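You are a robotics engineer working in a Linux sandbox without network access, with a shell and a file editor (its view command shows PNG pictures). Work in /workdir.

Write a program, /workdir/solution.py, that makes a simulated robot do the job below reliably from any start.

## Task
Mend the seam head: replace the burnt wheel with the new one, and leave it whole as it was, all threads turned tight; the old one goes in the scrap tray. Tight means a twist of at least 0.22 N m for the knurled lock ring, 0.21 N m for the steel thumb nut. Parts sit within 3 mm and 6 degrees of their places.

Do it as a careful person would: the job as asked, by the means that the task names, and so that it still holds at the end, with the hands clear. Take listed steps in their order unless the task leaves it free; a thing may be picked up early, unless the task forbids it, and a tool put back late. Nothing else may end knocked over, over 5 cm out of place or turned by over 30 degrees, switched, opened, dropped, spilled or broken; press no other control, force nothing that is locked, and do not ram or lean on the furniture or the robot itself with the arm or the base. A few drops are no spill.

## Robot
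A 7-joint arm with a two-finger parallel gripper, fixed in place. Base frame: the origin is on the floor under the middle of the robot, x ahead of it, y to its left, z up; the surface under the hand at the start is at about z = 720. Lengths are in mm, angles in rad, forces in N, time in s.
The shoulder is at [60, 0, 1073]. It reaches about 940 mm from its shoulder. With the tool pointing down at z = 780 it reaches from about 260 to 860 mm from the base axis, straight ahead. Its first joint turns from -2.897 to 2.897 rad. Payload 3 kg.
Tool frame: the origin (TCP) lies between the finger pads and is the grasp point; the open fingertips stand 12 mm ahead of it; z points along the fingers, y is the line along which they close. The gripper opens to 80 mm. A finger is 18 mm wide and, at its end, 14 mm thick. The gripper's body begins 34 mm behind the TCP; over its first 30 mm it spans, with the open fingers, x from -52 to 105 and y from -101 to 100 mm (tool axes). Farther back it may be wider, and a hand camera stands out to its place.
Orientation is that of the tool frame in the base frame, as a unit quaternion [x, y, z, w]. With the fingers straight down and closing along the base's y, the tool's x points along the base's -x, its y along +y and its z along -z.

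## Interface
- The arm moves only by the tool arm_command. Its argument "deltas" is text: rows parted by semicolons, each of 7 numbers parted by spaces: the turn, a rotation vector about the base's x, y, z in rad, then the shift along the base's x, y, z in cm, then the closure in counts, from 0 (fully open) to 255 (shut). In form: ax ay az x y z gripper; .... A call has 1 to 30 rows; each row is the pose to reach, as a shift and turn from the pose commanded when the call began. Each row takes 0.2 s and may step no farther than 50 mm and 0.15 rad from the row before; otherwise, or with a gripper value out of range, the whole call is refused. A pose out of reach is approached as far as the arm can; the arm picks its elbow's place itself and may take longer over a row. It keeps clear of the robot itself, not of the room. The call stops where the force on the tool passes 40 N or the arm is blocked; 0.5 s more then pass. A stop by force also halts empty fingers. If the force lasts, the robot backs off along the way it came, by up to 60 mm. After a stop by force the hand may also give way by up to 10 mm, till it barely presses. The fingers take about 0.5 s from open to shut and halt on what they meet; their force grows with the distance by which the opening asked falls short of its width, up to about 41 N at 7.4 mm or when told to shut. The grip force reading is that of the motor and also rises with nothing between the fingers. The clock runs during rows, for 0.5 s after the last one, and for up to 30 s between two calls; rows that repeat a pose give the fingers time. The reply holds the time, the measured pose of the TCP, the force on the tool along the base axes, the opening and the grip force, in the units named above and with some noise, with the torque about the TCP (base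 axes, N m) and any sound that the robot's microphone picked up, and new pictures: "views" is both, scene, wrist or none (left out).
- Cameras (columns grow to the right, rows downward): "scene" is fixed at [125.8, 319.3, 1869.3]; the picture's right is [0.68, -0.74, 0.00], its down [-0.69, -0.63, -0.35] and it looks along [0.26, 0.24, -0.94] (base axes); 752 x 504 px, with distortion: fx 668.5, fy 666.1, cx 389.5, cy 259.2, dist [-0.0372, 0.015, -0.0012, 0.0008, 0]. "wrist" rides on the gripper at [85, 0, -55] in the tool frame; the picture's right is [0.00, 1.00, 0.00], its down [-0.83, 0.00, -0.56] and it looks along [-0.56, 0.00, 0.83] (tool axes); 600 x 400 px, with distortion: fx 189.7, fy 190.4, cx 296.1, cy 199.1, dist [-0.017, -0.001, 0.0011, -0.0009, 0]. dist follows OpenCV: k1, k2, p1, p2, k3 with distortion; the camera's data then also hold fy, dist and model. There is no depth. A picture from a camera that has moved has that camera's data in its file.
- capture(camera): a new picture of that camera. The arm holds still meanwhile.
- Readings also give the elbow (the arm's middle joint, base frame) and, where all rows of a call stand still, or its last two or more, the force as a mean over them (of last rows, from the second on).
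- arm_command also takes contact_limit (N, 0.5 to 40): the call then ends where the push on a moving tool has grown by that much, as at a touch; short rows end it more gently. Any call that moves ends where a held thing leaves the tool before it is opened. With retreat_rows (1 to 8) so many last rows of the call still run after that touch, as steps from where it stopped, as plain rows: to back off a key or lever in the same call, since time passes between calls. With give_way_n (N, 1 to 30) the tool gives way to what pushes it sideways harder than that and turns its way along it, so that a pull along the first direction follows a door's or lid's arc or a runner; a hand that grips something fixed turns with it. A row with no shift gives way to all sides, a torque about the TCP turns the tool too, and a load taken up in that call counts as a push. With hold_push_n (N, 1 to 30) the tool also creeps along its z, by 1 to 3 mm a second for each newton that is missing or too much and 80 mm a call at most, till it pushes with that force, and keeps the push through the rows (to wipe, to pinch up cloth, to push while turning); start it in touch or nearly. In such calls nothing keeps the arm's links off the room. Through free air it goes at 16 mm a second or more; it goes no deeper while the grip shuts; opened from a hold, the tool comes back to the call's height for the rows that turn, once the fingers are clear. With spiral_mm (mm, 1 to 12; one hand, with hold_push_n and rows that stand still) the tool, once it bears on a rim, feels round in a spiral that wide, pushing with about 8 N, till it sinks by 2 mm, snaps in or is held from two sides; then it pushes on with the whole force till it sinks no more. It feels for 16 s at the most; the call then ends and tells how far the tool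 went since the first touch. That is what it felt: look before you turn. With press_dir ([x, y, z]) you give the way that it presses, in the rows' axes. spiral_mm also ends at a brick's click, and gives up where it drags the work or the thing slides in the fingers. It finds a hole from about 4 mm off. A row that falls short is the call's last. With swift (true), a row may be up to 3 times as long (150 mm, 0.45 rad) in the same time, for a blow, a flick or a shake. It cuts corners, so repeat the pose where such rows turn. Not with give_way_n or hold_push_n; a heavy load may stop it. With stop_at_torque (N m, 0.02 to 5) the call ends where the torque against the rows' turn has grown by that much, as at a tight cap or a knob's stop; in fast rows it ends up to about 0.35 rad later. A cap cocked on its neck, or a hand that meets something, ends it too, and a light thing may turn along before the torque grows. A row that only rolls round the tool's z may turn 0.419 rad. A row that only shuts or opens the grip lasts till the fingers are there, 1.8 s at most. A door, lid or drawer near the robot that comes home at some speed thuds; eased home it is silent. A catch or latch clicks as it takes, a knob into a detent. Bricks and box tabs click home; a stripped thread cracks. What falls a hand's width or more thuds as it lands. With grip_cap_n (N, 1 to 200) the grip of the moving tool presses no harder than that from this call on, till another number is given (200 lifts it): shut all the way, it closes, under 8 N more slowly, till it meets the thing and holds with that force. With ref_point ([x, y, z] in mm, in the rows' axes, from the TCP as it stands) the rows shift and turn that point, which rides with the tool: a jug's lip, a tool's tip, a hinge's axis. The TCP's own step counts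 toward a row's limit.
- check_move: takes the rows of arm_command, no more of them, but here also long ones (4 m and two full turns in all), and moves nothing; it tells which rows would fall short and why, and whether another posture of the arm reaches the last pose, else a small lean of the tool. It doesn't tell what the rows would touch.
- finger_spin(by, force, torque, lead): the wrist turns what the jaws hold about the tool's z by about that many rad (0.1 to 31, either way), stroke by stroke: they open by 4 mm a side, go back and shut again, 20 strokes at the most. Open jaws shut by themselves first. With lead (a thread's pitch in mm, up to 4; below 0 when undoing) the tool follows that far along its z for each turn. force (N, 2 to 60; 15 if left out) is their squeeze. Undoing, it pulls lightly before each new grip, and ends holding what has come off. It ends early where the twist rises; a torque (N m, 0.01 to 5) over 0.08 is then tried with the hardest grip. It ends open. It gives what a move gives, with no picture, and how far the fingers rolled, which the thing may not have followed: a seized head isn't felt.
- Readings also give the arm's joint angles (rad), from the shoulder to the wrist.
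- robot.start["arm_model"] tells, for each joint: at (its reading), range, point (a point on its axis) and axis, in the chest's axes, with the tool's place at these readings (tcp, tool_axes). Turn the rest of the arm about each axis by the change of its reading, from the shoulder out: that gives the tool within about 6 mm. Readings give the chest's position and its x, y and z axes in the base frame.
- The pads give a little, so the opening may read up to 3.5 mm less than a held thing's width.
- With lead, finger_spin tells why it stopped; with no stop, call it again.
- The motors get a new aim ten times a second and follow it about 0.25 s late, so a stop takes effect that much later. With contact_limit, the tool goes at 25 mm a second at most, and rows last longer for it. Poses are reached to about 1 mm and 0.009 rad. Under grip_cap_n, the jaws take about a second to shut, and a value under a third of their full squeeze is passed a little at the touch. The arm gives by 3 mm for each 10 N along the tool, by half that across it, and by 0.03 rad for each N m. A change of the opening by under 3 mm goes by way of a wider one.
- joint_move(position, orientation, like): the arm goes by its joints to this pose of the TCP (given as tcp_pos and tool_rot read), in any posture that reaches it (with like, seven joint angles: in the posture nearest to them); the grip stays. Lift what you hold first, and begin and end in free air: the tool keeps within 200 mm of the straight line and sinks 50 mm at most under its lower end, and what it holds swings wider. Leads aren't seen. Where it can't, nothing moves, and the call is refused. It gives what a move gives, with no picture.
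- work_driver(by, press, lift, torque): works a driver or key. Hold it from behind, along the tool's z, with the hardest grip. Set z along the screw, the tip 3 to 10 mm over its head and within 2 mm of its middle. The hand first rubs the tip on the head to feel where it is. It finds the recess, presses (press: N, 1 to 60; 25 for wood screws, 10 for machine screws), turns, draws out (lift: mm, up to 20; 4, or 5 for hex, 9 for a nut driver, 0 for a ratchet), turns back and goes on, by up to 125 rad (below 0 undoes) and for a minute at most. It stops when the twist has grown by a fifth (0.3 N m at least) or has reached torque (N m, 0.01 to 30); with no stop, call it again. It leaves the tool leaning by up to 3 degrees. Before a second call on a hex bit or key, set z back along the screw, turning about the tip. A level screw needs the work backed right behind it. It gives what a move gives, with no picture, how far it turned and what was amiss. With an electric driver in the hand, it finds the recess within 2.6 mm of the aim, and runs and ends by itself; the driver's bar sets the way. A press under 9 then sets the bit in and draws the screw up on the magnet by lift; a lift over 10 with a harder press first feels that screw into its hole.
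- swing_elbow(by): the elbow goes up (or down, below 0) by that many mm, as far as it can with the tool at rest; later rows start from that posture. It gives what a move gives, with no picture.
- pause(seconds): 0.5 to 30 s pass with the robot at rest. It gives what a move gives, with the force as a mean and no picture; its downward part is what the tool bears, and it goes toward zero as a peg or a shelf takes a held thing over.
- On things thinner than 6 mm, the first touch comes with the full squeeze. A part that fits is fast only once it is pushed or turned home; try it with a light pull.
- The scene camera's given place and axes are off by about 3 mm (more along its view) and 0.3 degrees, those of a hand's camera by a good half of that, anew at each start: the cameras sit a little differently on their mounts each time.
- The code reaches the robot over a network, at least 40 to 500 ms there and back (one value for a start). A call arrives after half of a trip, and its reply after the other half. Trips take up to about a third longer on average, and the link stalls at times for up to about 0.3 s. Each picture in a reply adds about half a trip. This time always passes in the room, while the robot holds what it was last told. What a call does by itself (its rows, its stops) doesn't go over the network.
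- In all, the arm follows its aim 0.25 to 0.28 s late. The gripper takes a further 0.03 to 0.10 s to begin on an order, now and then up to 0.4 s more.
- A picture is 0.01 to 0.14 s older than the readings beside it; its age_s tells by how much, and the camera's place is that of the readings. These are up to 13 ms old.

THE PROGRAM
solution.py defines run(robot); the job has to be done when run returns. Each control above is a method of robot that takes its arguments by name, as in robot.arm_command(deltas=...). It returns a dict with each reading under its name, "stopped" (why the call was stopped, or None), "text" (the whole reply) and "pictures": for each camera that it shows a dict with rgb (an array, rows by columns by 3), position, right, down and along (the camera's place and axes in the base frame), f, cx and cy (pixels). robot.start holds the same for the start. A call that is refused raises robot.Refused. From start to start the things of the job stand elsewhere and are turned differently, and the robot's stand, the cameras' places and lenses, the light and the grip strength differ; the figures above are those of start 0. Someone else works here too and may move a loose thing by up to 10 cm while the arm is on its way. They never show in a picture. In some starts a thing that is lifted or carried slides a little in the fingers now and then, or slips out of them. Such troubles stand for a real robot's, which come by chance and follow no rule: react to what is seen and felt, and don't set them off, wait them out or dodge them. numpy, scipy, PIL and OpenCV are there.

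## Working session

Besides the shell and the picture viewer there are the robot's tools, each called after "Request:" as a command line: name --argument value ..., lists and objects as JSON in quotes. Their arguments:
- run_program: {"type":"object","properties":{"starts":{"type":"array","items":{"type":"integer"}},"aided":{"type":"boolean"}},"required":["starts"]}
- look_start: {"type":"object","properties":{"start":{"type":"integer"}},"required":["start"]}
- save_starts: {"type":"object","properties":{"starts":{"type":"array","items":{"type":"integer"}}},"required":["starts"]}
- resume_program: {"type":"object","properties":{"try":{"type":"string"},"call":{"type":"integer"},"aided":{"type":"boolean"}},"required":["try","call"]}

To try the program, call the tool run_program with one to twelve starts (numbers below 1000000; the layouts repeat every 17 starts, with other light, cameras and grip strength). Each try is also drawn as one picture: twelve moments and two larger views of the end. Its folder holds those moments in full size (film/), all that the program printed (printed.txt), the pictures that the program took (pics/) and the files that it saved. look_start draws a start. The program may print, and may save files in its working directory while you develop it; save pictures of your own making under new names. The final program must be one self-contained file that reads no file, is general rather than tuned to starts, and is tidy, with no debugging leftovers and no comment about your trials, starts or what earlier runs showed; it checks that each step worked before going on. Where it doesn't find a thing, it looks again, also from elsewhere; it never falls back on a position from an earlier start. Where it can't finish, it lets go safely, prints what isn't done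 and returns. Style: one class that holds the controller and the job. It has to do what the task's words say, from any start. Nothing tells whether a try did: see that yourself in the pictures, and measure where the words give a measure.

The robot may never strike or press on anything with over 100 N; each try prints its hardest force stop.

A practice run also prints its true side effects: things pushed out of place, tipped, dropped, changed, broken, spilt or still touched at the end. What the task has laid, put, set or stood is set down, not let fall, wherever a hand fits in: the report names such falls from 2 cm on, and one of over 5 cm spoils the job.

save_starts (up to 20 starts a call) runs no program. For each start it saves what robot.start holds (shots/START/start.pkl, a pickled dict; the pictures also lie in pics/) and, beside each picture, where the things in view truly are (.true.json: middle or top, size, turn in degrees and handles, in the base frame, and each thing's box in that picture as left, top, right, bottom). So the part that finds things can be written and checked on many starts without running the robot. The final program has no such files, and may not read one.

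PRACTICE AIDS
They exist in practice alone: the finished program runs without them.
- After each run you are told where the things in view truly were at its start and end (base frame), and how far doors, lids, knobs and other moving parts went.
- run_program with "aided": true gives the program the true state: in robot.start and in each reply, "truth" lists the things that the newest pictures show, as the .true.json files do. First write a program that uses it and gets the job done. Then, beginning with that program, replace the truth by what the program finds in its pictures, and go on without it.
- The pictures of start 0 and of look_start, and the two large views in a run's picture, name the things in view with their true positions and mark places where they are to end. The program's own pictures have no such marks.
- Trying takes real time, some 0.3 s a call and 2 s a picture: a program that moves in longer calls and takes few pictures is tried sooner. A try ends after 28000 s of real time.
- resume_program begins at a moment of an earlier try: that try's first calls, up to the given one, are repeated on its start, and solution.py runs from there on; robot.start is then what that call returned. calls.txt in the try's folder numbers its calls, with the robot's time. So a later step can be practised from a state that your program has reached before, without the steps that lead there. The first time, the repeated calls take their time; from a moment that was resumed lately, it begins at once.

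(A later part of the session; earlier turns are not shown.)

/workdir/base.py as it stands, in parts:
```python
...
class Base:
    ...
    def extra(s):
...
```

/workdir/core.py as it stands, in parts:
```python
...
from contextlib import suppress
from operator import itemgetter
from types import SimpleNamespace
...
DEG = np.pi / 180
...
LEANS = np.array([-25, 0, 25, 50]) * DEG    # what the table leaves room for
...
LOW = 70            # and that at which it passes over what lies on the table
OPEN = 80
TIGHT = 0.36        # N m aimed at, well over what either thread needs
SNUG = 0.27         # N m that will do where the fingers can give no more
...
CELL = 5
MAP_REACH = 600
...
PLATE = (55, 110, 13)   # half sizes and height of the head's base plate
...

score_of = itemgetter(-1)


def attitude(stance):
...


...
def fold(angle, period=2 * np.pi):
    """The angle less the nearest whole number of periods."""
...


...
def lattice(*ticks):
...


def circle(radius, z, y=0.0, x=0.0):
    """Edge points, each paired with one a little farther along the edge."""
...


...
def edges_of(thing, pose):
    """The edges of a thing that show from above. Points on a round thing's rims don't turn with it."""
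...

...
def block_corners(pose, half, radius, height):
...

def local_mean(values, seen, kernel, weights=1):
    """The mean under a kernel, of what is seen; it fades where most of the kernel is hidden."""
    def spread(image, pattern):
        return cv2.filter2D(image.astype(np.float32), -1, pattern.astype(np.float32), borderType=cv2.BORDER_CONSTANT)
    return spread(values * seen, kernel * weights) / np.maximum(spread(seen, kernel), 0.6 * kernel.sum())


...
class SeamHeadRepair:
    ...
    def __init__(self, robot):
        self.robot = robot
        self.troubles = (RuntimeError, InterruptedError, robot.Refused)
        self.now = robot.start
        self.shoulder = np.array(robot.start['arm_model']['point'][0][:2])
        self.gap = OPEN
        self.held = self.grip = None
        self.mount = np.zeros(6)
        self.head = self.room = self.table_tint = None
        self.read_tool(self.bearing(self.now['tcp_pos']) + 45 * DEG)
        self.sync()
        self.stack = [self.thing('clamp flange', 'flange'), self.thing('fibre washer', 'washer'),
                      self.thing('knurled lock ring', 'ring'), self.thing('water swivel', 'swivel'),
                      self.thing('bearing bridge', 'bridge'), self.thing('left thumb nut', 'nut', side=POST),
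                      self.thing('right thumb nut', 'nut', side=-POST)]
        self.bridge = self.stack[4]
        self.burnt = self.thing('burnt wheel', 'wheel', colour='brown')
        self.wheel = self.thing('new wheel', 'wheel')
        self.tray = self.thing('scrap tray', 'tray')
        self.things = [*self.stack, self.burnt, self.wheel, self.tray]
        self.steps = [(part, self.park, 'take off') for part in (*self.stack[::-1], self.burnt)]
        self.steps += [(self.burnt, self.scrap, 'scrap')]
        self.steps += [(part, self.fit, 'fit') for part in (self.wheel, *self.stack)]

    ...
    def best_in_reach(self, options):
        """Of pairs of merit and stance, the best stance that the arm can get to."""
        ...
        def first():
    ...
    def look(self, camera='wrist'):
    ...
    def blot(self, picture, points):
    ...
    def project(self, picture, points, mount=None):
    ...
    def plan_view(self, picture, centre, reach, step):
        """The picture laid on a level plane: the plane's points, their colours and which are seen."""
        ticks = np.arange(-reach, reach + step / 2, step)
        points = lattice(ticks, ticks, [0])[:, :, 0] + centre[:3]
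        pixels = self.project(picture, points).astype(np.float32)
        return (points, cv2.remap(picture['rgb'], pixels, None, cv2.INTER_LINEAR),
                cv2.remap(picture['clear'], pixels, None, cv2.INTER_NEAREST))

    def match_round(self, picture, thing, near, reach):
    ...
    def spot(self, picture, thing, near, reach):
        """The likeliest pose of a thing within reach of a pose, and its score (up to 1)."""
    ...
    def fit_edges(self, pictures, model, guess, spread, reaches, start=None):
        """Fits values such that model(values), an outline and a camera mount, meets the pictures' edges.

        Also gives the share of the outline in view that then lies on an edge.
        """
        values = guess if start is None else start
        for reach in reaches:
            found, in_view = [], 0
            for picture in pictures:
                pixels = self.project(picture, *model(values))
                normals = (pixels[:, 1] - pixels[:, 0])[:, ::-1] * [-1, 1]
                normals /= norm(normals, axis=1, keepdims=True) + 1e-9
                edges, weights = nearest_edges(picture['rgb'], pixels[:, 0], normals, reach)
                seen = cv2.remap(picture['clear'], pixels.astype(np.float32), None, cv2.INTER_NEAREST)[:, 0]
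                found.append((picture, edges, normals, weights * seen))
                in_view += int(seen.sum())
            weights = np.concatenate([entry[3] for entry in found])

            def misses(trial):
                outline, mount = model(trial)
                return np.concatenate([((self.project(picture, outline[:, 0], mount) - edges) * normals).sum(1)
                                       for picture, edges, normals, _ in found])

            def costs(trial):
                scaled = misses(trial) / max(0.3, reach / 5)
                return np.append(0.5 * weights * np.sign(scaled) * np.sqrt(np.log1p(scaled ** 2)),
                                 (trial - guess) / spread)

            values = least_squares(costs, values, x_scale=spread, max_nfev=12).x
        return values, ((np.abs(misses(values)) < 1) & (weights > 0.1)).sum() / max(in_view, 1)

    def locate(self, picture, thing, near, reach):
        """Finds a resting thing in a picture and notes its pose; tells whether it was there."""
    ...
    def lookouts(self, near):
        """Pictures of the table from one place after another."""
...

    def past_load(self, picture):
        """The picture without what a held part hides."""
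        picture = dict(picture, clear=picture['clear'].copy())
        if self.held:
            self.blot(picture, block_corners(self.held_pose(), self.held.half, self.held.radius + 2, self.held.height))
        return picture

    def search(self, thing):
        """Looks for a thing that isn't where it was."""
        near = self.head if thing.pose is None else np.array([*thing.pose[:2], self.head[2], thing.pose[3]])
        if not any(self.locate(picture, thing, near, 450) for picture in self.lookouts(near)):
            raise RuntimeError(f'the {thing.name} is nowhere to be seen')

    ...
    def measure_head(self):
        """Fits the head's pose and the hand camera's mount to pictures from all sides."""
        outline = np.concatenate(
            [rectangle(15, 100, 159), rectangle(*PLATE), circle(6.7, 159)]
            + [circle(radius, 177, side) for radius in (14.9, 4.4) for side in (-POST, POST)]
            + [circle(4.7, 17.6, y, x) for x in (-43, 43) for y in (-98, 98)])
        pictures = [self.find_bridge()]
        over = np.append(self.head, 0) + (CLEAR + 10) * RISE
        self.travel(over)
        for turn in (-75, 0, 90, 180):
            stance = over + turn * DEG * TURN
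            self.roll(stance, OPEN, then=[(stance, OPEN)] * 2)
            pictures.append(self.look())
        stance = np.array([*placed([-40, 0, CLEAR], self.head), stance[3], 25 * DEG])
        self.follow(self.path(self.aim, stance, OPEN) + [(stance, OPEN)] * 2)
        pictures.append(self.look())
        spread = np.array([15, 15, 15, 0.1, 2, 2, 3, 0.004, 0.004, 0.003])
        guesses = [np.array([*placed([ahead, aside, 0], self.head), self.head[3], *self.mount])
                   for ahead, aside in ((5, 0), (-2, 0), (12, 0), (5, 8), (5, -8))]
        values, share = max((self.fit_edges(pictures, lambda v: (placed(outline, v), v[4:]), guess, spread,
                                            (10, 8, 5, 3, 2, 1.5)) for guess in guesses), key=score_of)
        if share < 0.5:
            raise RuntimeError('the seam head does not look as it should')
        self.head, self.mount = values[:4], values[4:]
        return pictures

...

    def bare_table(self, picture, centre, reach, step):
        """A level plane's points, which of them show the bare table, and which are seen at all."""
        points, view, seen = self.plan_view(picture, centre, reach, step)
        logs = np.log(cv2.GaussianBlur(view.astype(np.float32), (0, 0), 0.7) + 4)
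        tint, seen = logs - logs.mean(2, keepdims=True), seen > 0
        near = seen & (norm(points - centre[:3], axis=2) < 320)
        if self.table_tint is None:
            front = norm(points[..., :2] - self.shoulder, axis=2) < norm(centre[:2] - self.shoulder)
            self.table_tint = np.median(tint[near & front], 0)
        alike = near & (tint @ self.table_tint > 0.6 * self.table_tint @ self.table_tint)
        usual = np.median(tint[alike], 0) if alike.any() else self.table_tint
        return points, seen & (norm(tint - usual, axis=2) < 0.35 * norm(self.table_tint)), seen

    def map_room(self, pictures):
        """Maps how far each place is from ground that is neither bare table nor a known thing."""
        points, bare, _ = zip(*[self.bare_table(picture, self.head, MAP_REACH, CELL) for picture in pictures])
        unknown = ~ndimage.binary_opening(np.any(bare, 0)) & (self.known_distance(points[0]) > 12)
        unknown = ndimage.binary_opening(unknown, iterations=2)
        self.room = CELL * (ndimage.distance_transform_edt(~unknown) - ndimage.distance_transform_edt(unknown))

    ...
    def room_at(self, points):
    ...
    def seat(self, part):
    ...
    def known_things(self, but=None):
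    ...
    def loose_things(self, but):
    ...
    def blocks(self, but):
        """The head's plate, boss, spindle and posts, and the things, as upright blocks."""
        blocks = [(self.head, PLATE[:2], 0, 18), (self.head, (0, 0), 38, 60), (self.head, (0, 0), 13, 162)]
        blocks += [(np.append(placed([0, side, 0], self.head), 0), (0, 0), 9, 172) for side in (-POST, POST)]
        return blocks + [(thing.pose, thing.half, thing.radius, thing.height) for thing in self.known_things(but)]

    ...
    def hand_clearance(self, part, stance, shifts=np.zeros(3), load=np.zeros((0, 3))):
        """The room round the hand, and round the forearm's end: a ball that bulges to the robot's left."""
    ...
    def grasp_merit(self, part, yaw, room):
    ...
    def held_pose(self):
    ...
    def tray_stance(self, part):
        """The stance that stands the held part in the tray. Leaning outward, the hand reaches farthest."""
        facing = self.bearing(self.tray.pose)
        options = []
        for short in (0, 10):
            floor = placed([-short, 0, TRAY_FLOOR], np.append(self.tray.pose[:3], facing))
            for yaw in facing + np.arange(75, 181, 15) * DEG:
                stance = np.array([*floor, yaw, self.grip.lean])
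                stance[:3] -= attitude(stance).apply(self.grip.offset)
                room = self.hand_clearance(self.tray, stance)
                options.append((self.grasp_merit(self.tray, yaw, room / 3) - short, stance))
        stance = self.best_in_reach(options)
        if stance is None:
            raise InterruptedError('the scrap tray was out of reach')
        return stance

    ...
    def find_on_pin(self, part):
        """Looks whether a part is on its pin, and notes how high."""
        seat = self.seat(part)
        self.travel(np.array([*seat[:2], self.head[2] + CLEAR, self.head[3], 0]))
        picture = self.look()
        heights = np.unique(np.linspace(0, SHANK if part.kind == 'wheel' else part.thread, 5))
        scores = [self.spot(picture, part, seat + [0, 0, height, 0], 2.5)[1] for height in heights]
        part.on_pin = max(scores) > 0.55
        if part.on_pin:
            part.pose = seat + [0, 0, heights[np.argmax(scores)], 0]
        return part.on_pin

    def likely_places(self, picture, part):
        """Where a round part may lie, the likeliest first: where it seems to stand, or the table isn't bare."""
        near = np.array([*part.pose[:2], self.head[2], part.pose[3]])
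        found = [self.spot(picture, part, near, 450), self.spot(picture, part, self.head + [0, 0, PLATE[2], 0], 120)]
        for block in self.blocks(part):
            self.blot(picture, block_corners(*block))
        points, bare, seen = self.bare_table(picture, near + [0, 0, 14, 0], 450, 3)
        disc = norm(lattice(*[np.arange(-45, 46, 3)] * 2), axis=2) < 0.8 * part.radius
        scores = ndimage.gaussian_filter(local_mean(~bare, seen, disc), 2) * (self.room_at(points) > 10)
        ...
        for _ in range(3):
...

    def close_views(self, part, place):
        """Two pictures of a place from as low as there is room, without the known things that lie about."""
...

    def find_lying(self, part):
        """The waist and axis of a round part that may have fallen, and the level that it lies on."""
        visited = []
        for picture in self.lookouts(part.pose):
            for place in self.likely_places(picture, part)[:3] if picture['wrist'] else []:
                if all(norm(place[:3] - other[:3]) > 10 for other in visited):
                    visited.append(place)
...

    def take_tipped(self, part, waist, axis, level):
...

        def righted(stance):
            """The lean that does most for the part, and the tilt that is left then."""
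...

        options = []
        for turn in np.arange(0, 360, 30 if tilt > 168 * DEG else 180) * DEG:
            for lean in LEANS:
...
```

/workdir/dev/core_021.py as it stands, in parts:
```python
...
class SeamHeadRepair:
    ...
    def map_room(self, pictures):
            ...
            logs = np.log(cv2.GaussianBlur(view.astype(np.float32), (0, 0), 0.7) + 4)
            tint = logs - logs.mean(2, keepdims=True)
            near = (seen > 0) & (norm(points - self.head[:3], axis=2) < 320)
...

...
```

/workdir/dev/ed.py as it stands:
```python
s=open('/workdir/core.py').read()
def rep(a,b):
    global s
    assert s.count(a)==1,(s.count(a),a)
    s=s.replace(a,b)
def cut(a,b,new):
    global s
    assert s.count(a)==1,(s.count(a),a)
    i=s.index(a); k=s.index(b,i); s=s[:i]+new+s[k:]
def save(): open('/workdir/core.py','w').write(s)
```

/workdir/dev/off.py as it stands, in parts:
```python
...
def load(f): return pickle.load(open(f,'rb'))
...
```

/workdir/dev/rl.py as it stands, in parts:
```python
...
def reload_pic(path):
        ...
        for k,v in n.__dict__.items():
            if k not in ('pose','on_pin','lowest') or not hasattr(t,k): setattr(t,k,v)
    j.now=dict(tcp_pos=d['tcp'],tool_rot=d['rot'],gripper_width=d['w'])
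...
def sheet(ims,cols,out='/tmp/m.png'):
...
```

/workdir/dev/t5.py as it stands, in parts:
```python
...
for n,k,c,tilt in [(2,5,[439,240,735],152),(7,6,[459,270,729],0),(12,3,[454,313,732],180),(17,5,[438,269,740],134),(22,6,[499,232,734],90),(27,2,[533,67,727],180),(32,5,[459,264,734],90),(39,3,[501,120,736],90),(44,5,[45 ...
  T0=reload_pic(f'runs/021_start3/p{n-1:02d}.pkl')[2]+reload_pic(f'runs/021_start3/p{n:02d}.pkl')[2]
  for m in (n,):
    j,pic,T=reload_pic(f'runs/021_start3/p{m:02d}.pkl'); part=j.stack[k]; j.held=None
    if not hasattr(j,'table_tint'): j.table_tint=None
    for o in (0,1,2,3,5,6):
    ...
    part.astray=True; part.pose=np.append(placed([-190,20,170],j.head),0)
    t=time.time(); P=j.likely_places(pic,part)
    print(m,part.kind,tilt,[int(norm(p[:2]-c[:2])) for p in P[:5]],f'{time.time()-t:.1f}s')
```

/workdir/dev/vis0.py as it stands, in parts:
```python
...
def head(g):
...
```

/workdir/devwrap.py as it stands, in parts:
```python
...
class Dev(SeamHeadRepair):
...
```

```bash
cd /workdir && cat > /tmp/e.py <<'E'
exec(open('/workdir/dev/ed.py').read())
cut("    def likely_places(self, picture, part):","    def close_views(", '''    def likely_places(self, pictures, part):
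        """Where the last picture may show a round part, the likeliest first.

        These are where it seems to stand, and where none of the pictures shows the bare table.
        """
        near = np.array([*part.pose[:2], self.head[2], part.pose[3]])
        found = [self.spot(pictures[-1], part, *region) for region in ((near, 450), (self.head + [0, 0, PLATE[2], 0], 120))]
        disc = norm(lattice(*[np.arange(-45, 46, 3)] * 2), axis=2) < 0.8 * part.radius
        covers = []
        for picture in pictures:
            for block in self.blocks(part):
                self.blot(picture, block_corners(*block))
            points, bare, seen = self.bare_table(picture, near + [0, 0, 14, 0], MAP_REACH, 3)
            covers.append(1 - ndimage.minimum_filter(local_mean(bare, seen, disc), 7))
        scores = ndimage.gaussian_filter(np.min([local_mean(~bare, seen, disc), *covers], 0), 2)
        scores *= (self.room_at(points) > 10) * (1 - norm(points[..., :2] - near[:2], axis=2) / 1500)
        scores *= norm(points[..., :2] - self.shoulder, axis=2) < REACH
        for _ in range(3):
            best = np.unravel_index(scores.argmax(), scores.shape)
            found.append((np.append(points[best][:2], near[2:]), scores[best]))
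            scores[norm(points - points[best], axis=2) < 40] = 0
        self._sc = found
        return [place for place, score in sorted(found, key=score_of, reverse=True) if score > 0.3]

''')
rep('''        visited = []
        for picture in self.lookouts(part.pose):
            for place in self.likely_places(picture, part)[:3] if picture['wrist'] else []:
''','''        views, taken, visited = self.lookouts(part.pose), [], []
        for wrist, scene in zip(views, views):
            taken += [scene, wrist]
            for place in self.likely_places(taken, part)[:3]:
''')
rep("OPEN = 80\n","REACH = 820         # from the shoulder, at the table's height\nOPEN = 80\n")
cut("        for turn in np.arange(0, 360, 30 if tilt > 168","        stance = self.best_in_reach(options)\n        if stance is None:\n            raise RuntimeError(f'there is no way to grasp the fallen",'''        for turn in np.arange(0, 360, 20) * DEG:
            askew = abs(np.sin(tilt) * np.sin(turn))
            for lean in LEANS if askew < 0.4 else []:
                stance = np.array([*waist, middle + fold(np.arctan2(axis[1], axis[0]) + turn - middle), lean])
                stance[:3] -= attitude(stance).apply([0, 0, 6])
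                stance[2] = max(stance[2], level + 1.5 + 12 * np.cos(lean) + 9 * abs(np.sin(lean)))
                room = self.hand_clearance(part, stance)
                if room > -5:
                    options.append((self.grasp_merit(part, stance[3], room) - 40 * (righted(stance)[1] + askew), stance))
''')
save()
E
python /tmp/e.py && cat > dev/t9.py <<'E'
exec(open('/workdir/dev/rl.py').read())
import time
for run,ns,k in [('025_start26',[35,37,39,41,43],3),('025_start17',[13,17],2)]:
    taken=[]
    for n in ns:
        j,w,T=reload_pic(f'runs/{run}/p{n:02d}.pkl'); _,sc,_=reload_pic(f'runs/{run}/p{n+1 if k==3 else 16:02d}.pkl')
        taken+=[sc,w]; t=time.time(); j.likely_places(taken,j.stack[k]); print(run,n,[(p[:2].astype(int).tolist(),round(float(s),2)) for p,s in j._sc],f'{time.time()-t:.1f}s')
for run,n in [('022_start0',13),('024_start10',13),('024_start13',12),('024_start13',17),('025_start17',12),('025_start17',20)]:
    j,w,T=reload_pic(f'runs/{run}/p{n:02d}.pkl'); print(run,[round(float(j.spot(w,p,j.seat(p),2.5)[1]),2) for p in j.stack[:3]])
E
python dev/t9.py; sed -i 's/j.likely_places(pic,part)/j.likely_places([reload_pic(f"runs\/021_start3\/p{n-1:02d}.pkl")[1],pic],part)/; s/for p in P\[:5\]\],/for p in P[:5]],sorted([round(float(s),2) for p,s in j._sc])[::-1],/' dev/t5.py; python dev/t5.py
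```

```text
025_start26 35 [([695, 181], 0.6), ([687, 181], 0.53), ([424, 149], 0.34), ([424, 191], 0.32), ([457, 50], 0.31)] 0.5s
025_start26 37 [([697, 178], 0.57), ([689, 176], 0.52), ([241, 0], 0.7), ([319, 284], 0.66), ([244, 65], 0.65)] 0.5s
025_start26 39 [([928, 508], 0.54), ([681, 29], 0.52), ([322, 284], 0.62), ([424, 173], 0.33), ([259, 701], 0.33)] 0.6s
025_start26 41 [([697, 180], 0.54), ([690, 173], 0.49), ([448, 26], 0.52), ([634, -15], 0.37), ([457, 98], 0.32)] 0.7s
025_start26 43 [([692, 180], 0.61), ([678, 178], 0.53), ([322, 284], 0.65), ([445, 26], 0.57), ([640, -18], 0.37)] 0.8s
025_start17 13 [([558, 374], 0.35), ([581, 589], 0.33), ([433, 454], 0.57), ([502, 685], 0.48), ([472, 466], 0.46)] 0.6s
025_start17 17 [([405, 507], 0.36), ([564, 598], 0.32), ([244, 235], 0.68), ([-25, 322], 0.57), ([220, 274], 0.56)] 0.6s
022_start0 [0.47, 0.63, 0.31]
024_start10 [0.47, 0.64, 0.35]
024_start13 [0.5, 0.65, 0.33]
024_start13 [0.48, 0.64, 0.33]
025_start17 [-0.0, -0.0, 0.27]
025_start17 [0.22, 0.03, 0.29]
2 nut 152 [3, 343, 317, 4, 178] [0.92, 0.65, 0.63, 0.62, 0.46] 0.6s
7 nut 0 [0, 0, 317, 294, 179] [0.96, 0.9, 0.65, 0.65, 0.46] 0.6s
12 swivel 180 [0, 1, 43, 315, 230] [0.96, 0.91, 0.89, 0.67, 0.54] 0.6s
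17 nut 134 [6, 166, 388, 2, 226] [0.85, 0.82, 0.74, 0.7, 0.46] 0.6s
22 nut 90 [2, 289, 259, 379, 149] [0.73, 0.63, 0.59, 0.54, 0.47] 0.6s
27 ring 180 [1, 2, 359, 309] [0.87, 0.66, 0.58, 0.54, 0.29] 0.6s
32 nut 90 [0, 318, 295, 216, 159] [0.67, 0.63, 0.59, 0.52, 0.46] 0.6s
39 swivel 90 [258, 114, 3, 256, 142] [0.89, 0.88, 0.88, 0.59, 0.53] 0.6s
44 nut 90 [103, 155, 3, 294, 145] [0.88, 0.86, 0.84, 0.51, 0.45] 0.6s
49 ring 90 [7, 363, 324, 192] [0.76, 0.65, 0.63, 0.43, 0.29] 0.7s
54 swivel 90 [2, 98, 343, 182, 171] [0.83, 0.7, 0.67, 0.6, 0.55] 0.6s
59 washer 0 [0, 1, 429, 411] [0.97, 0.86, 0.6, 0.56, 0.0] 0.7s
64 flange 90 [25, 347, 313, 248, 237] [0.63, 0.61, 0.57, 0.33, 0.3] 0.7s
```

```bash
cd /workdir && grep -H LYING runs/02[2-9]*/log.txt | grep -v start17 | sed 's/runs.//; s/.log.txt: *LYING//; s/  */ /g; s/\[ /[/g' | awk '{print}' | cut -c1-200 | sed 's/\[[^]]*\] //'; python dev/t4.py
```

```text
022_start0 knurled lock ring 0.85 [320.34 666.26 728.5 ] [0. 0.04 1. ] tilt 2 err [-0.66 -0.74 1.5 ] yaw 22.0 tilt 0
022_start0 clamp flange 0.56 [539.27 -46.74 744.67] [0.71 0.65 0.27] tilt 74 
022_start0 clamp flange 0.26 [542.27 -113.74 757. ] [-0.24 -0.97 0.04] tilt 88 
022_start0 clamp flange 0.54 [536.77 -47.74 752.17] [0.68 0.67 0.29] tilt 73 
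022_start0 clamp flange 0.54 [538.27 -53.24 757.67] [0.71 0.64 0.3 ] tilt 73 
022_start0 clamp flange 0.53 [540.27 -54.74 755.67] [0.71 0.64 0.31] tilt 72 
022_start0 clamp flange 0.5 [532.77 -59.74 744.81] [0.69 0.64 0.34] tilt 70 
022_start12 new wheel 0.77 [577.41 -151.67 739.31] [0.04 0. 1. ] tilt 2 err [-0.59 0.33 8.31] yaw -2.0 tilt 0
022_start6 right thumb nut 0.82 [489.55 70.12 733.24] [-0.04 0. 1. ] tilt 2 err [-0.45 0.12 4.24] yaw -23.0 tilt 0
024_start10 knurled lock ring 0.84 [273.32 647.79 726.4 ] [-0.04 0.07 1. ] tilt 5 err [0.32 0.79 -0.6 ] yaw 20.0 tilt 0
024_start10 clamp flange 0.9 [164.83 671.03 725.35] [-0. 0.04 1. ] tilt 2 err [-0.17 0.03 -0.65] yaw -21.0 tilt 0
024_start10 clamp flange 0.9 [163.82 670.25 725.35] [-0.02 0.01 1. ] tilt 1 err [-0.18 1.25 -0.65] yaw -21.0 tilt 0
024_start13 knurled lock ring 0.69 [548.16 -8.47 737.45] [0.14 0.45 0.88] tilt 28 err [-0.84 -0.47 1.45] yaw 35.0 tilt 27
024_start13 knurled lock ring 0.14 [596.91 -196.47 746.56] [0.67 0.33 0.66] tilt 48 err [62.91 -71.47 19.56] yaw 21.0 tilt 0
024_start13 knurled lock ring 0.06 [795.81 -276.57 748.56] [0.37 -0.77 0.52] tilt 59 err [261.81 -151.57 21.56] yaw 21.0 tilt 0
024_start13 knurled lock ring 0.84 [532.91 -125.47 728.75] [0.02 0.01 1. ] tilt 1 err [-1.09 -0.47 1.75] yaw 21.0 tilt 0
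024_start14 new wheel 0.85 [720.46 221.12 718.66] [0. -0.11 -0.99] tilt 174 err [-0.54 -3.88 -12.34] yaw -19.0 tilt 0
025_start20 new wheel 0.73 [648.85 450.78 737.27] [0. 0. 1.] tilt 0 err [-0.15 -0.22 6.27] yaw 17.0 tilt 0
025_start20 new wheel 0.75 [653.95 451.29 737.27] [0.04 0. 1. ] tilt 2 err [1.95 0.29 6.27] yaw 18.0 tilt 0
025_start20 left thumb nut 0.78 [469.85 379.93 725.59] [0.06 0.05 -1. ] tilt 176 err [0.85 0.93 -3.41] yaw -17.0 tilt 180
025_start20 left thumb nut 0.84 [554.76 52.71 735.3 ] [0.01 -0.74 0.68] tilt 48 err [0.76 -2.29 3.3 ] yaw 14.0 tilt 47
025_start20 left thumb nut 0.81 [471.9 249.9 731.59] [-0.02 -0.09 1. ] tilt 5 err [0.9 0.9 2.59] yaw 21.0 tilt 0
025_start21 left thumb nut 0.79 [458.33 3.5 725.83] [0.04 0. -1. ] tilt 178 err [0.33 0.5 -3.17] yaw 26.0 tilt 180
025_start21 left thumb nut 0.58 [599.21 -163.72 734.51] [0.03 1. -0.04] tilt 92 err [0.21 3.28 0.51] yaw 1.0 tilt 90
025_start21 left thumb nut 0.83 [600.14 159.04 736. ] [-0.02 -0.74 0.67] tilt 48 err [0.14 -1.96 4. ] yaw -32.0 tilt 47
025_start21 left thumb nut 0.83 [603.34 158.85 733.51] [-0.12 -0.04 0.99] tilt 7 err [0.34 0.85 4.51] yaw -23.0 tilt 0
025_start25 left thumb nut 0.83 [579.37 5.31 732.69] [-0.16 -0.24 0.96] tilt 17 err [-0.63 1.31 3.69] yaw -22.0 tilt 0
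025_start26 burnt wheel 0.68 [459.17 -222.26 737.13] [0. 0. 1.] tilt 0 err [0.17 -1.26 6.13] yaw -5.0 tilt 0
2 nut 152  | 0.77 err [-1.1  0.3  1.5] tilt 154 5.1s
7 nut 0  | 0.91 err [-0.4  0.4 -0.1] tilt 2 4.6s
12 swivel 180  | 0.85 err [-1.1  0.8  0.5] tilt 5 4.0s
17 nut 134  | 0.75 err [-0.8  0.2  1.1] tilt 138 4.6s
22 nut 90  | 0.55 err [-1.3  0.1  1.5] tilt 85 4.5s
27 ring 180  | 0.83 err [-1.1  0.5  0.2] tilt 1 3.1s
32 nut 90  | 0.52 err [0.5 0.6 0.5] tilt 90 4.8s
39 swivel 90  | 0.54 err [-0.8 -0.5  1.5] tilt 88 4.4s
44 nut 90  | 0.59 err [-0.4  0.  -0.5] tilt 90 4.6s
49 ring 90  | 0.66 err [-0.8 -0.6  0.5] tilt 92 3.1s
54 swivel 90  | 0.51 err [-0.1 -0.3  0. ] tilt 94 4.0s
59 washer 0  | 0.96 err [-0.6 -0.4  1.5] tilt 2 3.0s
64 flange 90  | 0.67 err [-0.4 -0.6  1.5] tilt 90 3.4s
39 nut -1  | 0.39 err [-4.1 -4.   2.5] tilt 92 4.8s
44 swivel -1  | 0.00 err [-3.9 -2.4 -0.5] tilt 14 3.9s
12 nut -1  | 0.30 err [-0.8  2.1  1.4] tilt 11 5.0s
59 ring -1  | 0.74 err [-0.1 -1.4  2.5] tilt 0 3.2s
7 nut -1  | 0.09 err [-2.5 -1.2  6. ] tilt 169 4.6s
```

```bash
cd /workdir && cat > /tmp/e.py <<'E'
exec(open('/workdir/dev/ed.py').read())
cut("    def likely_places(self, pictures, part):","    def close_views(", '''    def likely_places(self, pictures, part):
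        """Where the last picture may show a round part, the likeliest first.

        That is where it seems to stand, or where all the pictures show a patch on the bare table.
        """
        near = np.array([*part.pose[:2], self.head[2], part.pose[3]])
        blocks = self.blocks(part)
        latest = self.without(pictures[-1], blocks[1:])
        found = [self.spot(latest, part, near, 450), self.spot(latest, part, self.head + [0, 0, PLATE[2], 0], 120)]
        beyond = norm(lattice(*[np.arange(-75, 76, 3)] * 2), axis=2) - part.radius
        disc, around, covers = beyond < -3, abs(beyond - 22) < 8, []
        for picture in pictures:
            points, bare, seen = self.bare_table(self.without(picture, blocks), near + [0, 0, 14, 0], MAP_REACH, 3)
            covers.append(1 - ndimage.minimum_filter(local_mean(bare, seen, disc), 7))
        scores = np.min([local_mean(~bare, seen, disc), *covers], 0) - 1.3 * local_mean(~bare, seen, around)
        scores = ndimage.gaussian_filter(scores, 2) * (1 - norm(points[..., :2] - near[:2], axis=2) / 1500)
        scores *= (self.room_at(points) > 5) & (norm(points[..., :2] - self.shoulder, axis=2) < REACH)
        for _ in range(3):
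            best = np.unravel_index(scores.argmax(), scores.shape)
            found.append((np.append(points[best][:2], near[2:]), scores[best] + 0.2))
            scores[norm(points - points[best], axis=2) < 40] = 0
        self._sc = found
        return [place for place, score in sorted(found, key=score_of, reverse=True) if score > 0.4]

''')
cut("    def past_load(self, picture):","    def search(",'''    def without(self, picture, blocks):
        """The picture without what some upright blocks hide."""
        picture = dict(picture, clear=picture['clear'].copy())
        for pose, half, radius, height in blocks:
            self.blot(picture, block_corners(pose, half, radius + 2, height))
        return picture

    def past_load(self, picture):
        part = self.held
        return self.without(picture, [(self.held_pose(), part.half, part.radius, part.height)] if part else [])

''')
rep('''                pictures.append(self.look())
                for thing in self.loose_things(but=part):
                    self.blot(pictures[-1], block_corners(thing.pose, thing.half, thing.radius + 2, thing.height))
''','''                pictures.append(self.without(self.look(), map(block_of, self.loose_things(but=part))))
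''')
rep("blocks + [(thing.pose, thing.half, thing.radius, thing.height) for thing in self.known_things(but)]","blocks + [block_of(thing) for thing in self.known_things(but)]")
rep("score_of = itemgetter(-1)\n","score_of = itemgetter(-1)\nblock_of = attrgetter('pose', 'half', 'radius', 'height')\n")
rep("import itemgetter","import attrgetter, itemgetter")
rep('''        """Looks whether a part is on its pin, and notes how high."""''','''        """Looks whether a part is on its pin, and notes how high. The dark ring shows by hiding the washer."""''')
rep('''        part.on_pin = max(scores) > 0.55
''','''        needed = self.spot(picture, self.washer, self.seat(self.washer), 2.5)[1] if part.kind == 'ring' else 0.5
        part.on_pin = max(scores) > needed
''')
rep("        self.bridge = self.stack[4]\n","        self.washer, self.bridge = self.stack[1], self.stack[4]\n")
save()
E
python /tmp/e.py; python dev/t9.py | head -7; python dev/t5.py
```

```text
025_start26 35 [([983, 262], 0.51), ([646, 193], 0.44), ([457, 41], 0.35), ([421, 152], 0.35), ([424, 200], 0.34)] 0.5s
025_start26 37 [([922, 339], 0.54), ([648, 188], 0.46), ([319, 284], 0.84), ([439, 26], 0.69), ([421, 194], 0.48)] 0.6s
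025_start26 39 [([928, 508], 0.54), ([641, 202], 0.47), ([322, 284], 0.82), ([421, 182], 0.47), ([256, 368], 0.32)] 0.6s
025_start26 41 [([655, 192], 0.53), ([648, 184], 0.48), ([448, 23], 0.62), ([592, 11], 0.36), ([628, -12], 0.34)] 0.7s
025_start26 43 [([649, 1], 0.5), ([637, 6], 0.46), ([322, 284], 0.85), ([445, 26], 0.68), ([256, 149], 0.33)] 0.8s
025_start17 13 [([558, 381], 0.38), ([620, 509], 0.26), ([430, 451], 0.53), ([466, 469], 0.47), ([496, 688], 0.4)] 0.6s
025_start17 17 [([413, 503], 0.36), ([551, 679], 0.35), ([226, 553], 0.38), ([250, 517], 0.34), ([343, 427], 0.33)] 0.7s
2 nut 152 [0, 4, 178, 114] [1.0, 0.62, 0.46, 0.44, 0.36] 0.7s
7 nut 0 [0, 0, 179] [1.02, 0.96, 0.46, 0.37, 0.37] 0.6s
12 swivel 180 [0, 2, 49, 141] [0.96, 0.81, 0.74, 0.45, 0.39] 0.6s
17 nut 134 [7, 584, 2, 170, 175] [0.79, 0.62, 0.57, 0.53, 0.45] 0.6s
22 nut 90 [2, 92, 6, 149] [0.92, 0.53, 0.53, 0.47, 0.39] 0.6s
27 ring 180 [1, 2, 217] [0.87, 0.85, 0.49, 0.34, 0.22] 0.6s
32 nut 90 [0, 2, 159] [0.84, 0.5, 0.46, 0.39, 0.35] 0.6s
39 swivel 90 [7, 108, 333, 247, 241] [0.88, 0.82, 0.79, 0.49, 0.43] 0.6s
44 nut 90 [243, 173, 350, 153, 145] [0.94, 0.86, 0.84, 0.49, 0.45] 0.6s
49 ring 90 [6, 239, 189, 233] [0.84, 0.64, 0.46, 0.42, 0.2] 0.6s
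54 swivel 90 [3, 98, 165, 216, 132] [0.89, 0.75, 0.52, 0.5, 0.45] 0.6s
59 washer 0 [1, 0, 117, 96] [1.04, 0.97, 0.61, 0.46, 0.0] 0.6s
64 flange 90 [14, 131] [0.5, 0.48, 0.35, 0.3, 0.26] 0.7s
```

```bash
cd /workdir && cat > /tmp/t.py <<'E'
exec(open('/workdir/dev/rl.py').read())
j,w,T=reload_pic('runs/025_start26/p37.pkl'); print(j.bridge.pose,[x for x in T if 'bridge' in x['name']][0]['centre'])
ims=[]
p=j.without(w,j.blocks(j.stack[3])); ims.append((p['rgb']*(0.4+0.6*p['clear'][...,None])).astype(np.uint8)[...,::-1])
j,w,T=reload_pic('runs/021_start3/p44.pkl'); j.held=None
p=j.without(w,j.blocks(j.stack[5])); im=(p['rgb']*(0.4+0.6*p['clear'][...,None])).astype(np.uint8)[...,::-1].copy(); cv2.circle(im,tuple(j.project(w,np.array([458,387,734.])).astype(int).tolist()),20,(0,255,0)); ims.append(im)
print(j.room_at(np.array([[458,387,734.]])))
sheet(ims,2,'pics/a.png')
E
python /tmp/t.py; grep -n "bridge" runs/025_start26/log.txt | cut -c1-170
```

```text
[439.5  130.38 721.13   0.  ] [439.0, 121.0, 726.0]
[258.56]
4:2 4.9 ind_bridge/lookouts/travel [ 667.5   72.4 1008.9    6.9    0. ] e [ 1.  -0.9 -1.1 -0.   0. ] F [0.4, -1.1, -0.4] Tz 0.02 w 79.9 0.1 q [0.264, 0.253, -0.155, 1.904
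5:   PIC 1 wrist _head/find_bridge/lookouts
108:===== bearing bridge park call 95 t 226.6 21:28:07
114:   HELD 102 bearing bridge [-0.14  0.12 10.2 ] tilt 0 yaw -90.0
118:   GRIP bearing bridge True 0.96 [ 0.38 -0.36 15.28] 90.1 0.1 err [-0.22 -0.5   0.83] yaw -0.4 tilt 0
143:   LOCATE bearing bridge True [439.38 167.08 721.13  -0.  ] err [-0.62 45.08  1.13] yaw -0.1 tilt 0
230:   LOCATE bearing bridge False [439.38 167.08 721.13  -0.  ] 
265:   LOCATE bearing bridge True [439.5  130.38 721.13   0.  ] err [-0.5   8.38  1.13] yaw 0.0 tilt 0
617:!!! Not done: fit the water swivel, fit the bearing bridge, fit the left thumb nut, fit the right thumb nut
```

View /workdir/pics/a.png

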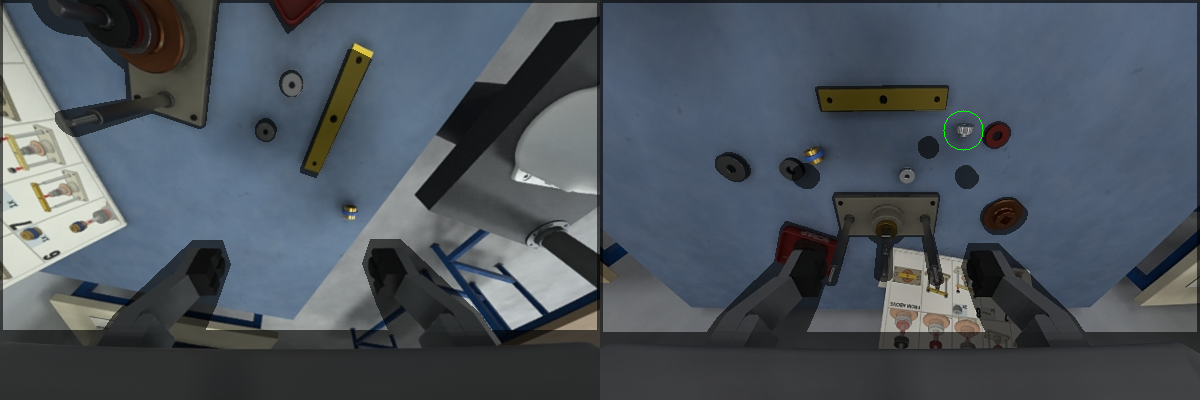

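```bash
cd /workdir && python - <<'E'
exec(open('/workdir/dev/rl.py').read())
for n in (43,44,45):
    T=reload_pic(f'runs/021_start3/p{n}.pkl')[2]; print(n,[x['centre'] for x in T if 'nut' in x['name']])
import glob,re,collections
R=collections.defaultdict(list)
for f in sorted(glob.glob('runs/02[45]*/log.txt')):
    L=open(f).read().split('\n'); who=''
    for i,l in enumerate(L):
        if 'PIC' in l: who=l.split()[-1].split('/')[-1]
        m=re.search(r'LOCATE (.*) True .* err \[(.*?)\]',l)
        if m and who=='park':
            e=np.array(m[2].split(),float); R[m[1].split()[-1]].append((float(L[i-1].split()[-1]),norm(e[:2])))
for k,v in R.items():
    v=np.array(v); print(k,len(v),'good scores',np.percentile(v[v[:,1]<5,0],[0,10,50]),'bad',v[v[:,1]>=5].round(2).tolist()[:30])
E
```

```text
43 [[458.0, 387.0, 734.0]]
44 [[544.0, 292.0, 729.0], [458.0, 387.0, 734.0]]
45 [[544.0, 292.0, 729.0], [458.0, 387.0, 734.0]]
wheel 59 good scores [0.63 0.72 0.83] bad []
nut 87 good scores [0.61 0.86 0.96] bad []
tray 19 good scores [0.68 0.79 0.86] bad [[0.53, 10.52], [0.57, 19.49], [0.61, 13.37], [0.79, 6.16], [0.56, 9.63], [0.59, 14.8], [0.9, 5.27], [0.75, 19.08], [0.78, 6.33], [0.84, 6.27], [0.72, 12.46]]
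swivel 30 good scores [0.71 0.9  0.93] bad []
bridge 21 good scores [0.53 0.77 0.92] bad [[0.83, 10.35], [0.85, 11.32], [0.87, 74.61], [0.83, 11.28], [0.78, 8.46], [0.74, 19.1], [0.82, 22.75], [0.55, 45.08], [0.92, 8.39], [0.86, 10.44]]
ring 29 good scores [0.67 0.85 0.88] bad []
washer 11 good scores [0.75 0.95 0.97] bad []
flange 2 good scores [0.89 0.9  0.92] bad []
```

```bash
cd /workdir && cat > /tmp/e.py <<'E'
exec(open('/workdir/dev/ed.py').read())
rep('''        for thing in self.loose_things(but=part):
            if norm((thing.pose - self.tool[:4])[:2]) < 250:
                self.locate(self.past_load(picture), thing, thing.pose, 120)
''','''        picture = self.past_load(picture)
        for thing in self.loose_things(but=part):
            shown = in_view(picture, self.project(picture, edges_of(thing, thing.pose))).mean()
            if norm((thing.pose - self.tool[:4])[:2]) < 250 and (thing.radius or shown > 0.85):
                self.locate(picture, thing, thing.pose, 120)
''')
rep('''                seen = cv2.remap(picture['clear'], pixels.astype(np.float32), None, cv2.INTER_NEAREST)[:, 0]
                found.append((picture, edges, normals, weights * seen))
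                in_view += int(seen.sum())
''','''                seen = in_view(picture, pixels)[:, 0]
                found.append((picture, edges, normals, weights * seen))
                count += seen.sum()
''')
rep("found, in_view = [], 0","found, count = [], 0")
rep("/ max(in_view, 1)","/ max(count, 1)")
rep('''        return (points, cv2.remap(picture['rgb'], pixels, None, cv2.INTER_LINEAR),
                cv2.remap(picture['clear'], pixels, None, cv2.INTER_NEAREST))
''','''        return points, cv2.remap(picture['rgb'], pixels, None, cv2.INTER_LINEAR), in_view(picture, pixels)
''')
rep("tint, seen = logs - logs.mean(2, keepdims=True), seen > 0","tint = logs - logs.mean(2, keepdims=True)")
rep('''def local_mean(''','''def in_view(picture, pixels):
    return cv2.remap(picture['clear'], pixels.astype(np.float32), None, cv2.INTER_NEAREST) > 0


def local_mean(''')
save()
E
python /tmp/e.py; cat > /tmp/t.py <<'E'
src=open('dev/t5.py').read().replace("print(m,","print([(p[:2].astype(int).tolist(),round(float(s),2)) for p,s in j._sc],[(t.kind,t.pose[:2].round()) for t in j.stack]) if n==44 else 0; (m,")
exec(src)
E
python /tmp/t.py
```

```text
[([606, 346], 0.49), ([596, 343], 0.45), ([513, 149], 0.94), ([627, 425], 0.86), ([669, 107], 0.84)] [('flange', array([529., -51.])), ('washer', array([469., 450.])), ('ring', array([533.,  67.])), ('swivel', array([501., 120.])), ('bridge', array([410., 250.])), ('nut', array([459., 270.])), ('nut', array([544., 292.]))]
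```

```bash
cd /workdir && sed -i 's/^        for _ in range(3):\n            best = np.unravel_index(scores.argmax/XX/' core.py && cat > /tmp/t.py <<'E'
src=open('dev/t5.py').read().replace("print(m,","(m,").replace("  T0=reload","  if n!=44: continue\n  T0=reload")
exec(src)
print([(x['name'],x['centre']) for x in T if 'centre' in x])
ims=[]
for p in (reload_pic('runs/021_start3/p43.pkl')[1],pic):
    q=j.without(p,j.blocks(part)); c=np.array([*part.pose[:2],734,0])
    pts,view,seen=j.plan_view(q,c,300,3); _,bare,_=j.bare_table(q,c,300,3)
    ims+=[cv2.resize(x,None,fx=2.5,fy=2.5) for x in ((view*(0.4+0.6*seen[...,None])).astype(np.uint8)[...,::-1],np.dstack([(seen&~bare)*255]*3).astype(np.uint8))]
sheet(ims,2,'pics/a.png')
E
python /tmp/t.py
```

```text
[('new wheel', [652.0, 518.0, 731.0]), ('clamp flange', [529.0, -51.0, 726.0]), ('fibre washer', [469.0, 450.0, 724.0]), ('water swivel', [501.0, 120.0, 736.0]), ('bearing bridge', [411.0, 250.0, 726.0]), ('knurled lock ring', [533.0, 67.0, 727.0]), ('steel thumb nut', [544.0, 292.0, 729.0]), ('steel thumb nut', [458.0, 387.0, 734.0]), ('burnt wheel', [769.0, 43.0, 735.0])]
```

View /workdir/pics/a.png

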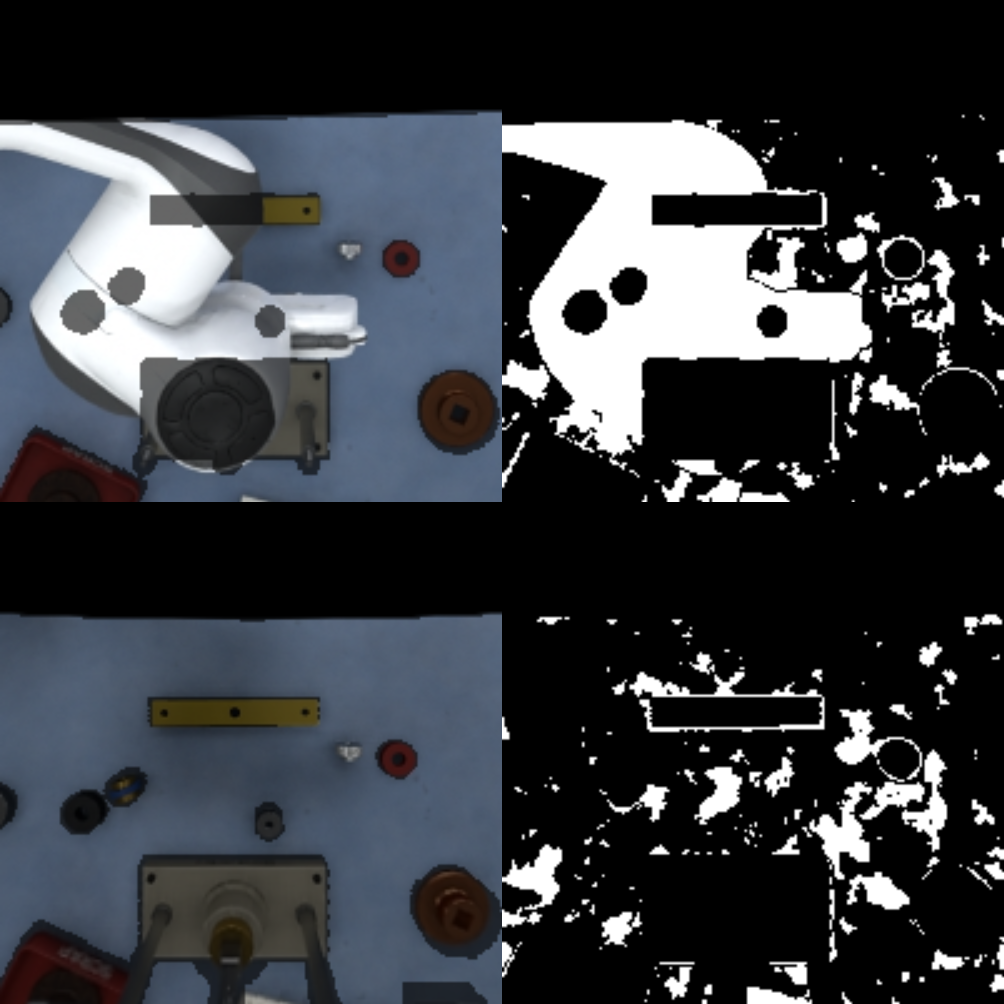

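```bash
cd /workdir && sed -i "s/if not hasattr(j,'table_tint'): j.table_tint=None/j.table_tint=None; j.bare_table(pic,j.head,600,5)/" dev/t5.py && python dev/t5.py; cat > dev/t10.py <<'E'
# pretend each loose round part is astray in lookout-like pictures
exec(open('/workdir/dev/rl.py').read())
import glob
for f in sorted(glob.glob('runs/02[45]*/log.txt')):
    ns=[int(l.split()[1]) for l in open(f) if 'PIC' in l and 'wrist' in l and 'find_lying/lookouts' in l][:2]
    for n in ns:
        j,w,T=reload_pic(f.replace('log.txt',f'p{n:02d}.pkl')); part=[t for t in j.things if t.astray][0]
        c=[np.array(x['centre']) for x in T if x['name'].split()[-2:]==part.name.split()[-2:]]
        P=j.likely_places([w],part); print(f[5:-8],n,part.kind,[(int(min([norm(p[:2]-x[:2]) for x in c]+[999])),round(float(s),2)) for p,s in sorted(j._sc,key=score_of)[::-1]])
E
python dev/t10.py
```

```text
2 nut 152 [0, 4, 178] [1.01, 0.62, 0.46, 0.37, 0.36] 0.7s
7 nut 0 [0, 0, 179] [1.02, 0.96, 0.46, 0.36, 0.36] 0.7s
12 swivel 180 [0, 2, 46, 141] [0.96, 0.8, 0.75, 0.45, 0.34] 0.7s
17 nut 134 [5, 2, 107, 175] [0.82, 0.57, 0.52, 0.45, 0.35] 0.7s
22 nut 90 [3, 92, 6, 149] [0.93, 0.53, 0.53, 0.47, 0.38] 0.7s
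27 ring 180 [2, 1, 217] [0.87, 0.87, 0.49, 0.4, 0.22] 0.7s
32 nut 90 [0, 2, 159] [0.84, 0.5, 0.46, 0.39, 0.36] 0.7s
39 swivel 90 [3, 149, 247, 241, 242] [0.93, 0.72, 0.49, 0.43, 0.41] 0.7s
44 nut 90 [1, 153, 62, 145] [0.83, 0.49, 0.47, 0.45, 0.39] 0.7s
49 ring 90 [11, 239, 189, 233] [0.73, 0.57, 0.45, 0.42, 0.2] 0.7s
54 swivel 90 [2, 98, 165, 216, 132] [0.86, 0.71, 0.51, 0.5, 0.45] 0.7s
59 washer 0 [1, 0, 117, 94] [1.05, 0.97, 0.62, 0.46, 0.0] 0.7s
64 flange 90 [14, 128] [0.48, 0.46, 0.35, 0.31, 0.26] 0.7sTraceback (most recent call last):
  File "/workdir/dev/t10.py", line 7, in <module>
    j,w,T=reload_pic(f.replace('log.txt',f'p{n:02d}.pkl')); part=[t for t in j.things if t.astray][0]
                                                                 ~~~~~~~~~~~~~~~~~~~~~~~~~~~~~~~~~^^^
IndexError: list index out of range
```

```bash
cd /workdir && sed -i "s/('pose','on_pin','lowest')/('pose','on_pin','lowest','astray')/" dev/rl.py && python dev/t10.py
```

```text
024_start10 14 ring [(1, 0.99), (0, 0.83), (440, 0.73), (159, 0.65), (80, 0.23)]
024_start10 36 flange [(2, 1.1), (3, 0.93), (98, 0.34), (335, 0.32), (354, 0.3)]
024_start13 13 ring [(3, 0.85), (1, 0.84), (170, 0.52), (324, 0.38), (185, 0.28)]
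024_start13 18 ring [(2, 0.99), (3, 0.85), (245, 0.72), (357, 0.51), (151, 0.27)]
024_start14 24 wheel [(2, 1.15), (0, 0.86), (39, 0.4), (38, 0.38), (248, 0.32)]
025_start17 13 ring [(176, 0.53), (138, 0.47), (140, 0.4), (184, 0.38), (78, 0.26)]
025_start17 17 ring [(339, 0.38), (164, 0.36), (114, 0.35), (318, 0.34), (261, 0.33)]
025_start20 21 wheel [(4, 1.16), (0, 0.85), (36, 0.42), (36, 0.41), (132, 0.26)]
025_start20 26 wheel [(1, 1.16), (0, 0.85), (40, 0.39), (39, 0.38), (132, 0.29)]
025_start21 35 nut [(0, 1.04), (0, 0.91), (275, 0.49), (349, 0.47), (107, 0.46)]
025_start21 40 nut [(1, 0.99), (318, 0.7), (352, 0.6), (157, 0.56), (148, 0.52)]
025_start25 10 nut [(2, 1.02), (2, 0.87), (6, 0.83), (238, 0.39), (279, 0.39)]
025_start26 18 wheel [(5, 1.12), (1, 0.87), (36, 0.4), (34, 0.4), (311, 0.0)]
025_start26 35 swivel [(999, 0.51), (999, 0.44), (999, 0.35), (999, 0.35), (999, 0.34)]
```

```bash
cd /workdir && cat > /tmp/e.py <<'E'
exec(open('/workdir/dev/ed.py').read())
cut("    def likely_places(self, pictures, part):","    def close_views(", '''    def likely_places(self, wrist, scene, part):
        """Where a round part may lie, the likeliest first.

        That is where it seems to stand, or where both pictures show a patch on the bare table.
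        """
        near = np.array([*part.pose[:2], self.head[2], part.pose[3]])
        blocks = self.blocks(part)
        wrist = self.without(wrist, blocks[1:])
        found = [self.spot(wrist, part, near, 450), self.spot(wrist, part, self.head + [0, 0, PLATE[2], 0], 120)]
        beyond = norm(lattice(*[np.arange(-75, 76, 3)] * 2), axis=2) - part.radius
        disc, around = beyond < -3, abs(beyond - 22) < 8
        (_, *from_afar), (points, bare, seen) = (
            self.bare_table(self.without(picture, blocks), near + [0, 0, 14, 0], 3) for picture in (scene, wrist))
        cover = np.minimum(local_mean(~bare, seen, disc), 1 - ndimage.minimum_filter(local_mean(*from_afar, disc), 7))
        scores = ndimage.gaussian_filter(cover - 1.3 * local_mean(~bare, seen, around), 2)
        scores *= 1 - norm(points[..., :2] - near[:2], axis=2) / 1500
        scores *= (self.room_at(points) > 5) & (norm(points[..., :2] - self.shoulder, axis=2) < REACH)
        for _ in range(3):
            best = np.unravel_index(scores.argmax(), scores.shape)
            found.append((np.append(points[best][:2], near[2:]), scores[best] + 0.2))
            scores[norm(points - points[best], axis=2) < 40] = 0
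        return [place for place, score in sorted(found, key=score_of, reverse=True)
                if score > 0.4 and norm(place[:2] - self.shoulder) < REACH]

''')
rep('''        views, taken, visited = self.lookouts(part.pose), [], []
        for wrist, scene in zip(views, views):
            taken += [scene, wrist]
            for place in self.likely_places(taken, part)[:3]:
''','''        views, visited = self.lookouts(part.pose), []
        for wrist, scene in zip(views, views):
            for place in self.likely_places(wrist, scene, part)[:3]:
''')
rep("def bare_table(self, picture, centre, reach, step):","def bare_table(self, picture, centre, step):")
rep("points, view, seen = self.plan_view(picture, centre, reach, step)\n        logs","points, view, seen = self.plan_view(picture, centre, MAP_REACH, step)\n        logs")
rep("self.bare_table(picture, self.head, MAP_REACH, CELL)","self.bare_table(picture, self.head, CELL)")
save()
E
python /tmp/e.py; cat > mk.py <<'E'
# usage: mk.py [RUN CALL|pNN] [extra.py]   builds the practice solution.py
import sys,base64,pickle
class Refused(Exception): pass
a=sys.argv[1:]; extra=open(a.pop()).read() if a and a[-1].endswith('.py') else ''
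raw=b''
if a and a[1][0]=='p':
    st=pickle.load(open(f'runs/{a[0]}/{a[1]}.pkl','rb'))['state']; raw=pickle.dumps(st); print('call',st['calls'])
elif a: raw=open(f'runs/{a[0]}/state{a[1]}.pkl','rb').read()
open('solution.py','w').write(open('core.py').read()+f'\nSTATE = "{base64.b64encode(raw).decode()}"\n'+open('devwrap.py').read()+extra)
E
cat > dev/one.py <<'E'

_init = Dev.__init__
def _one(s, robot):
    _init(s, robot); s.steps = s.steps[:1]
Dev.__init__ = _one
E
python mk.py 025_start26 p34 dev/one.py; grep -n capture runs/025_start26/calls.txt | sed -n 32,35p
```

```text
call 502
426:426 752.3 s capture
490:490 889.0 s capture
502:502 906.3 s capture
505:505 907.9 s capture
```

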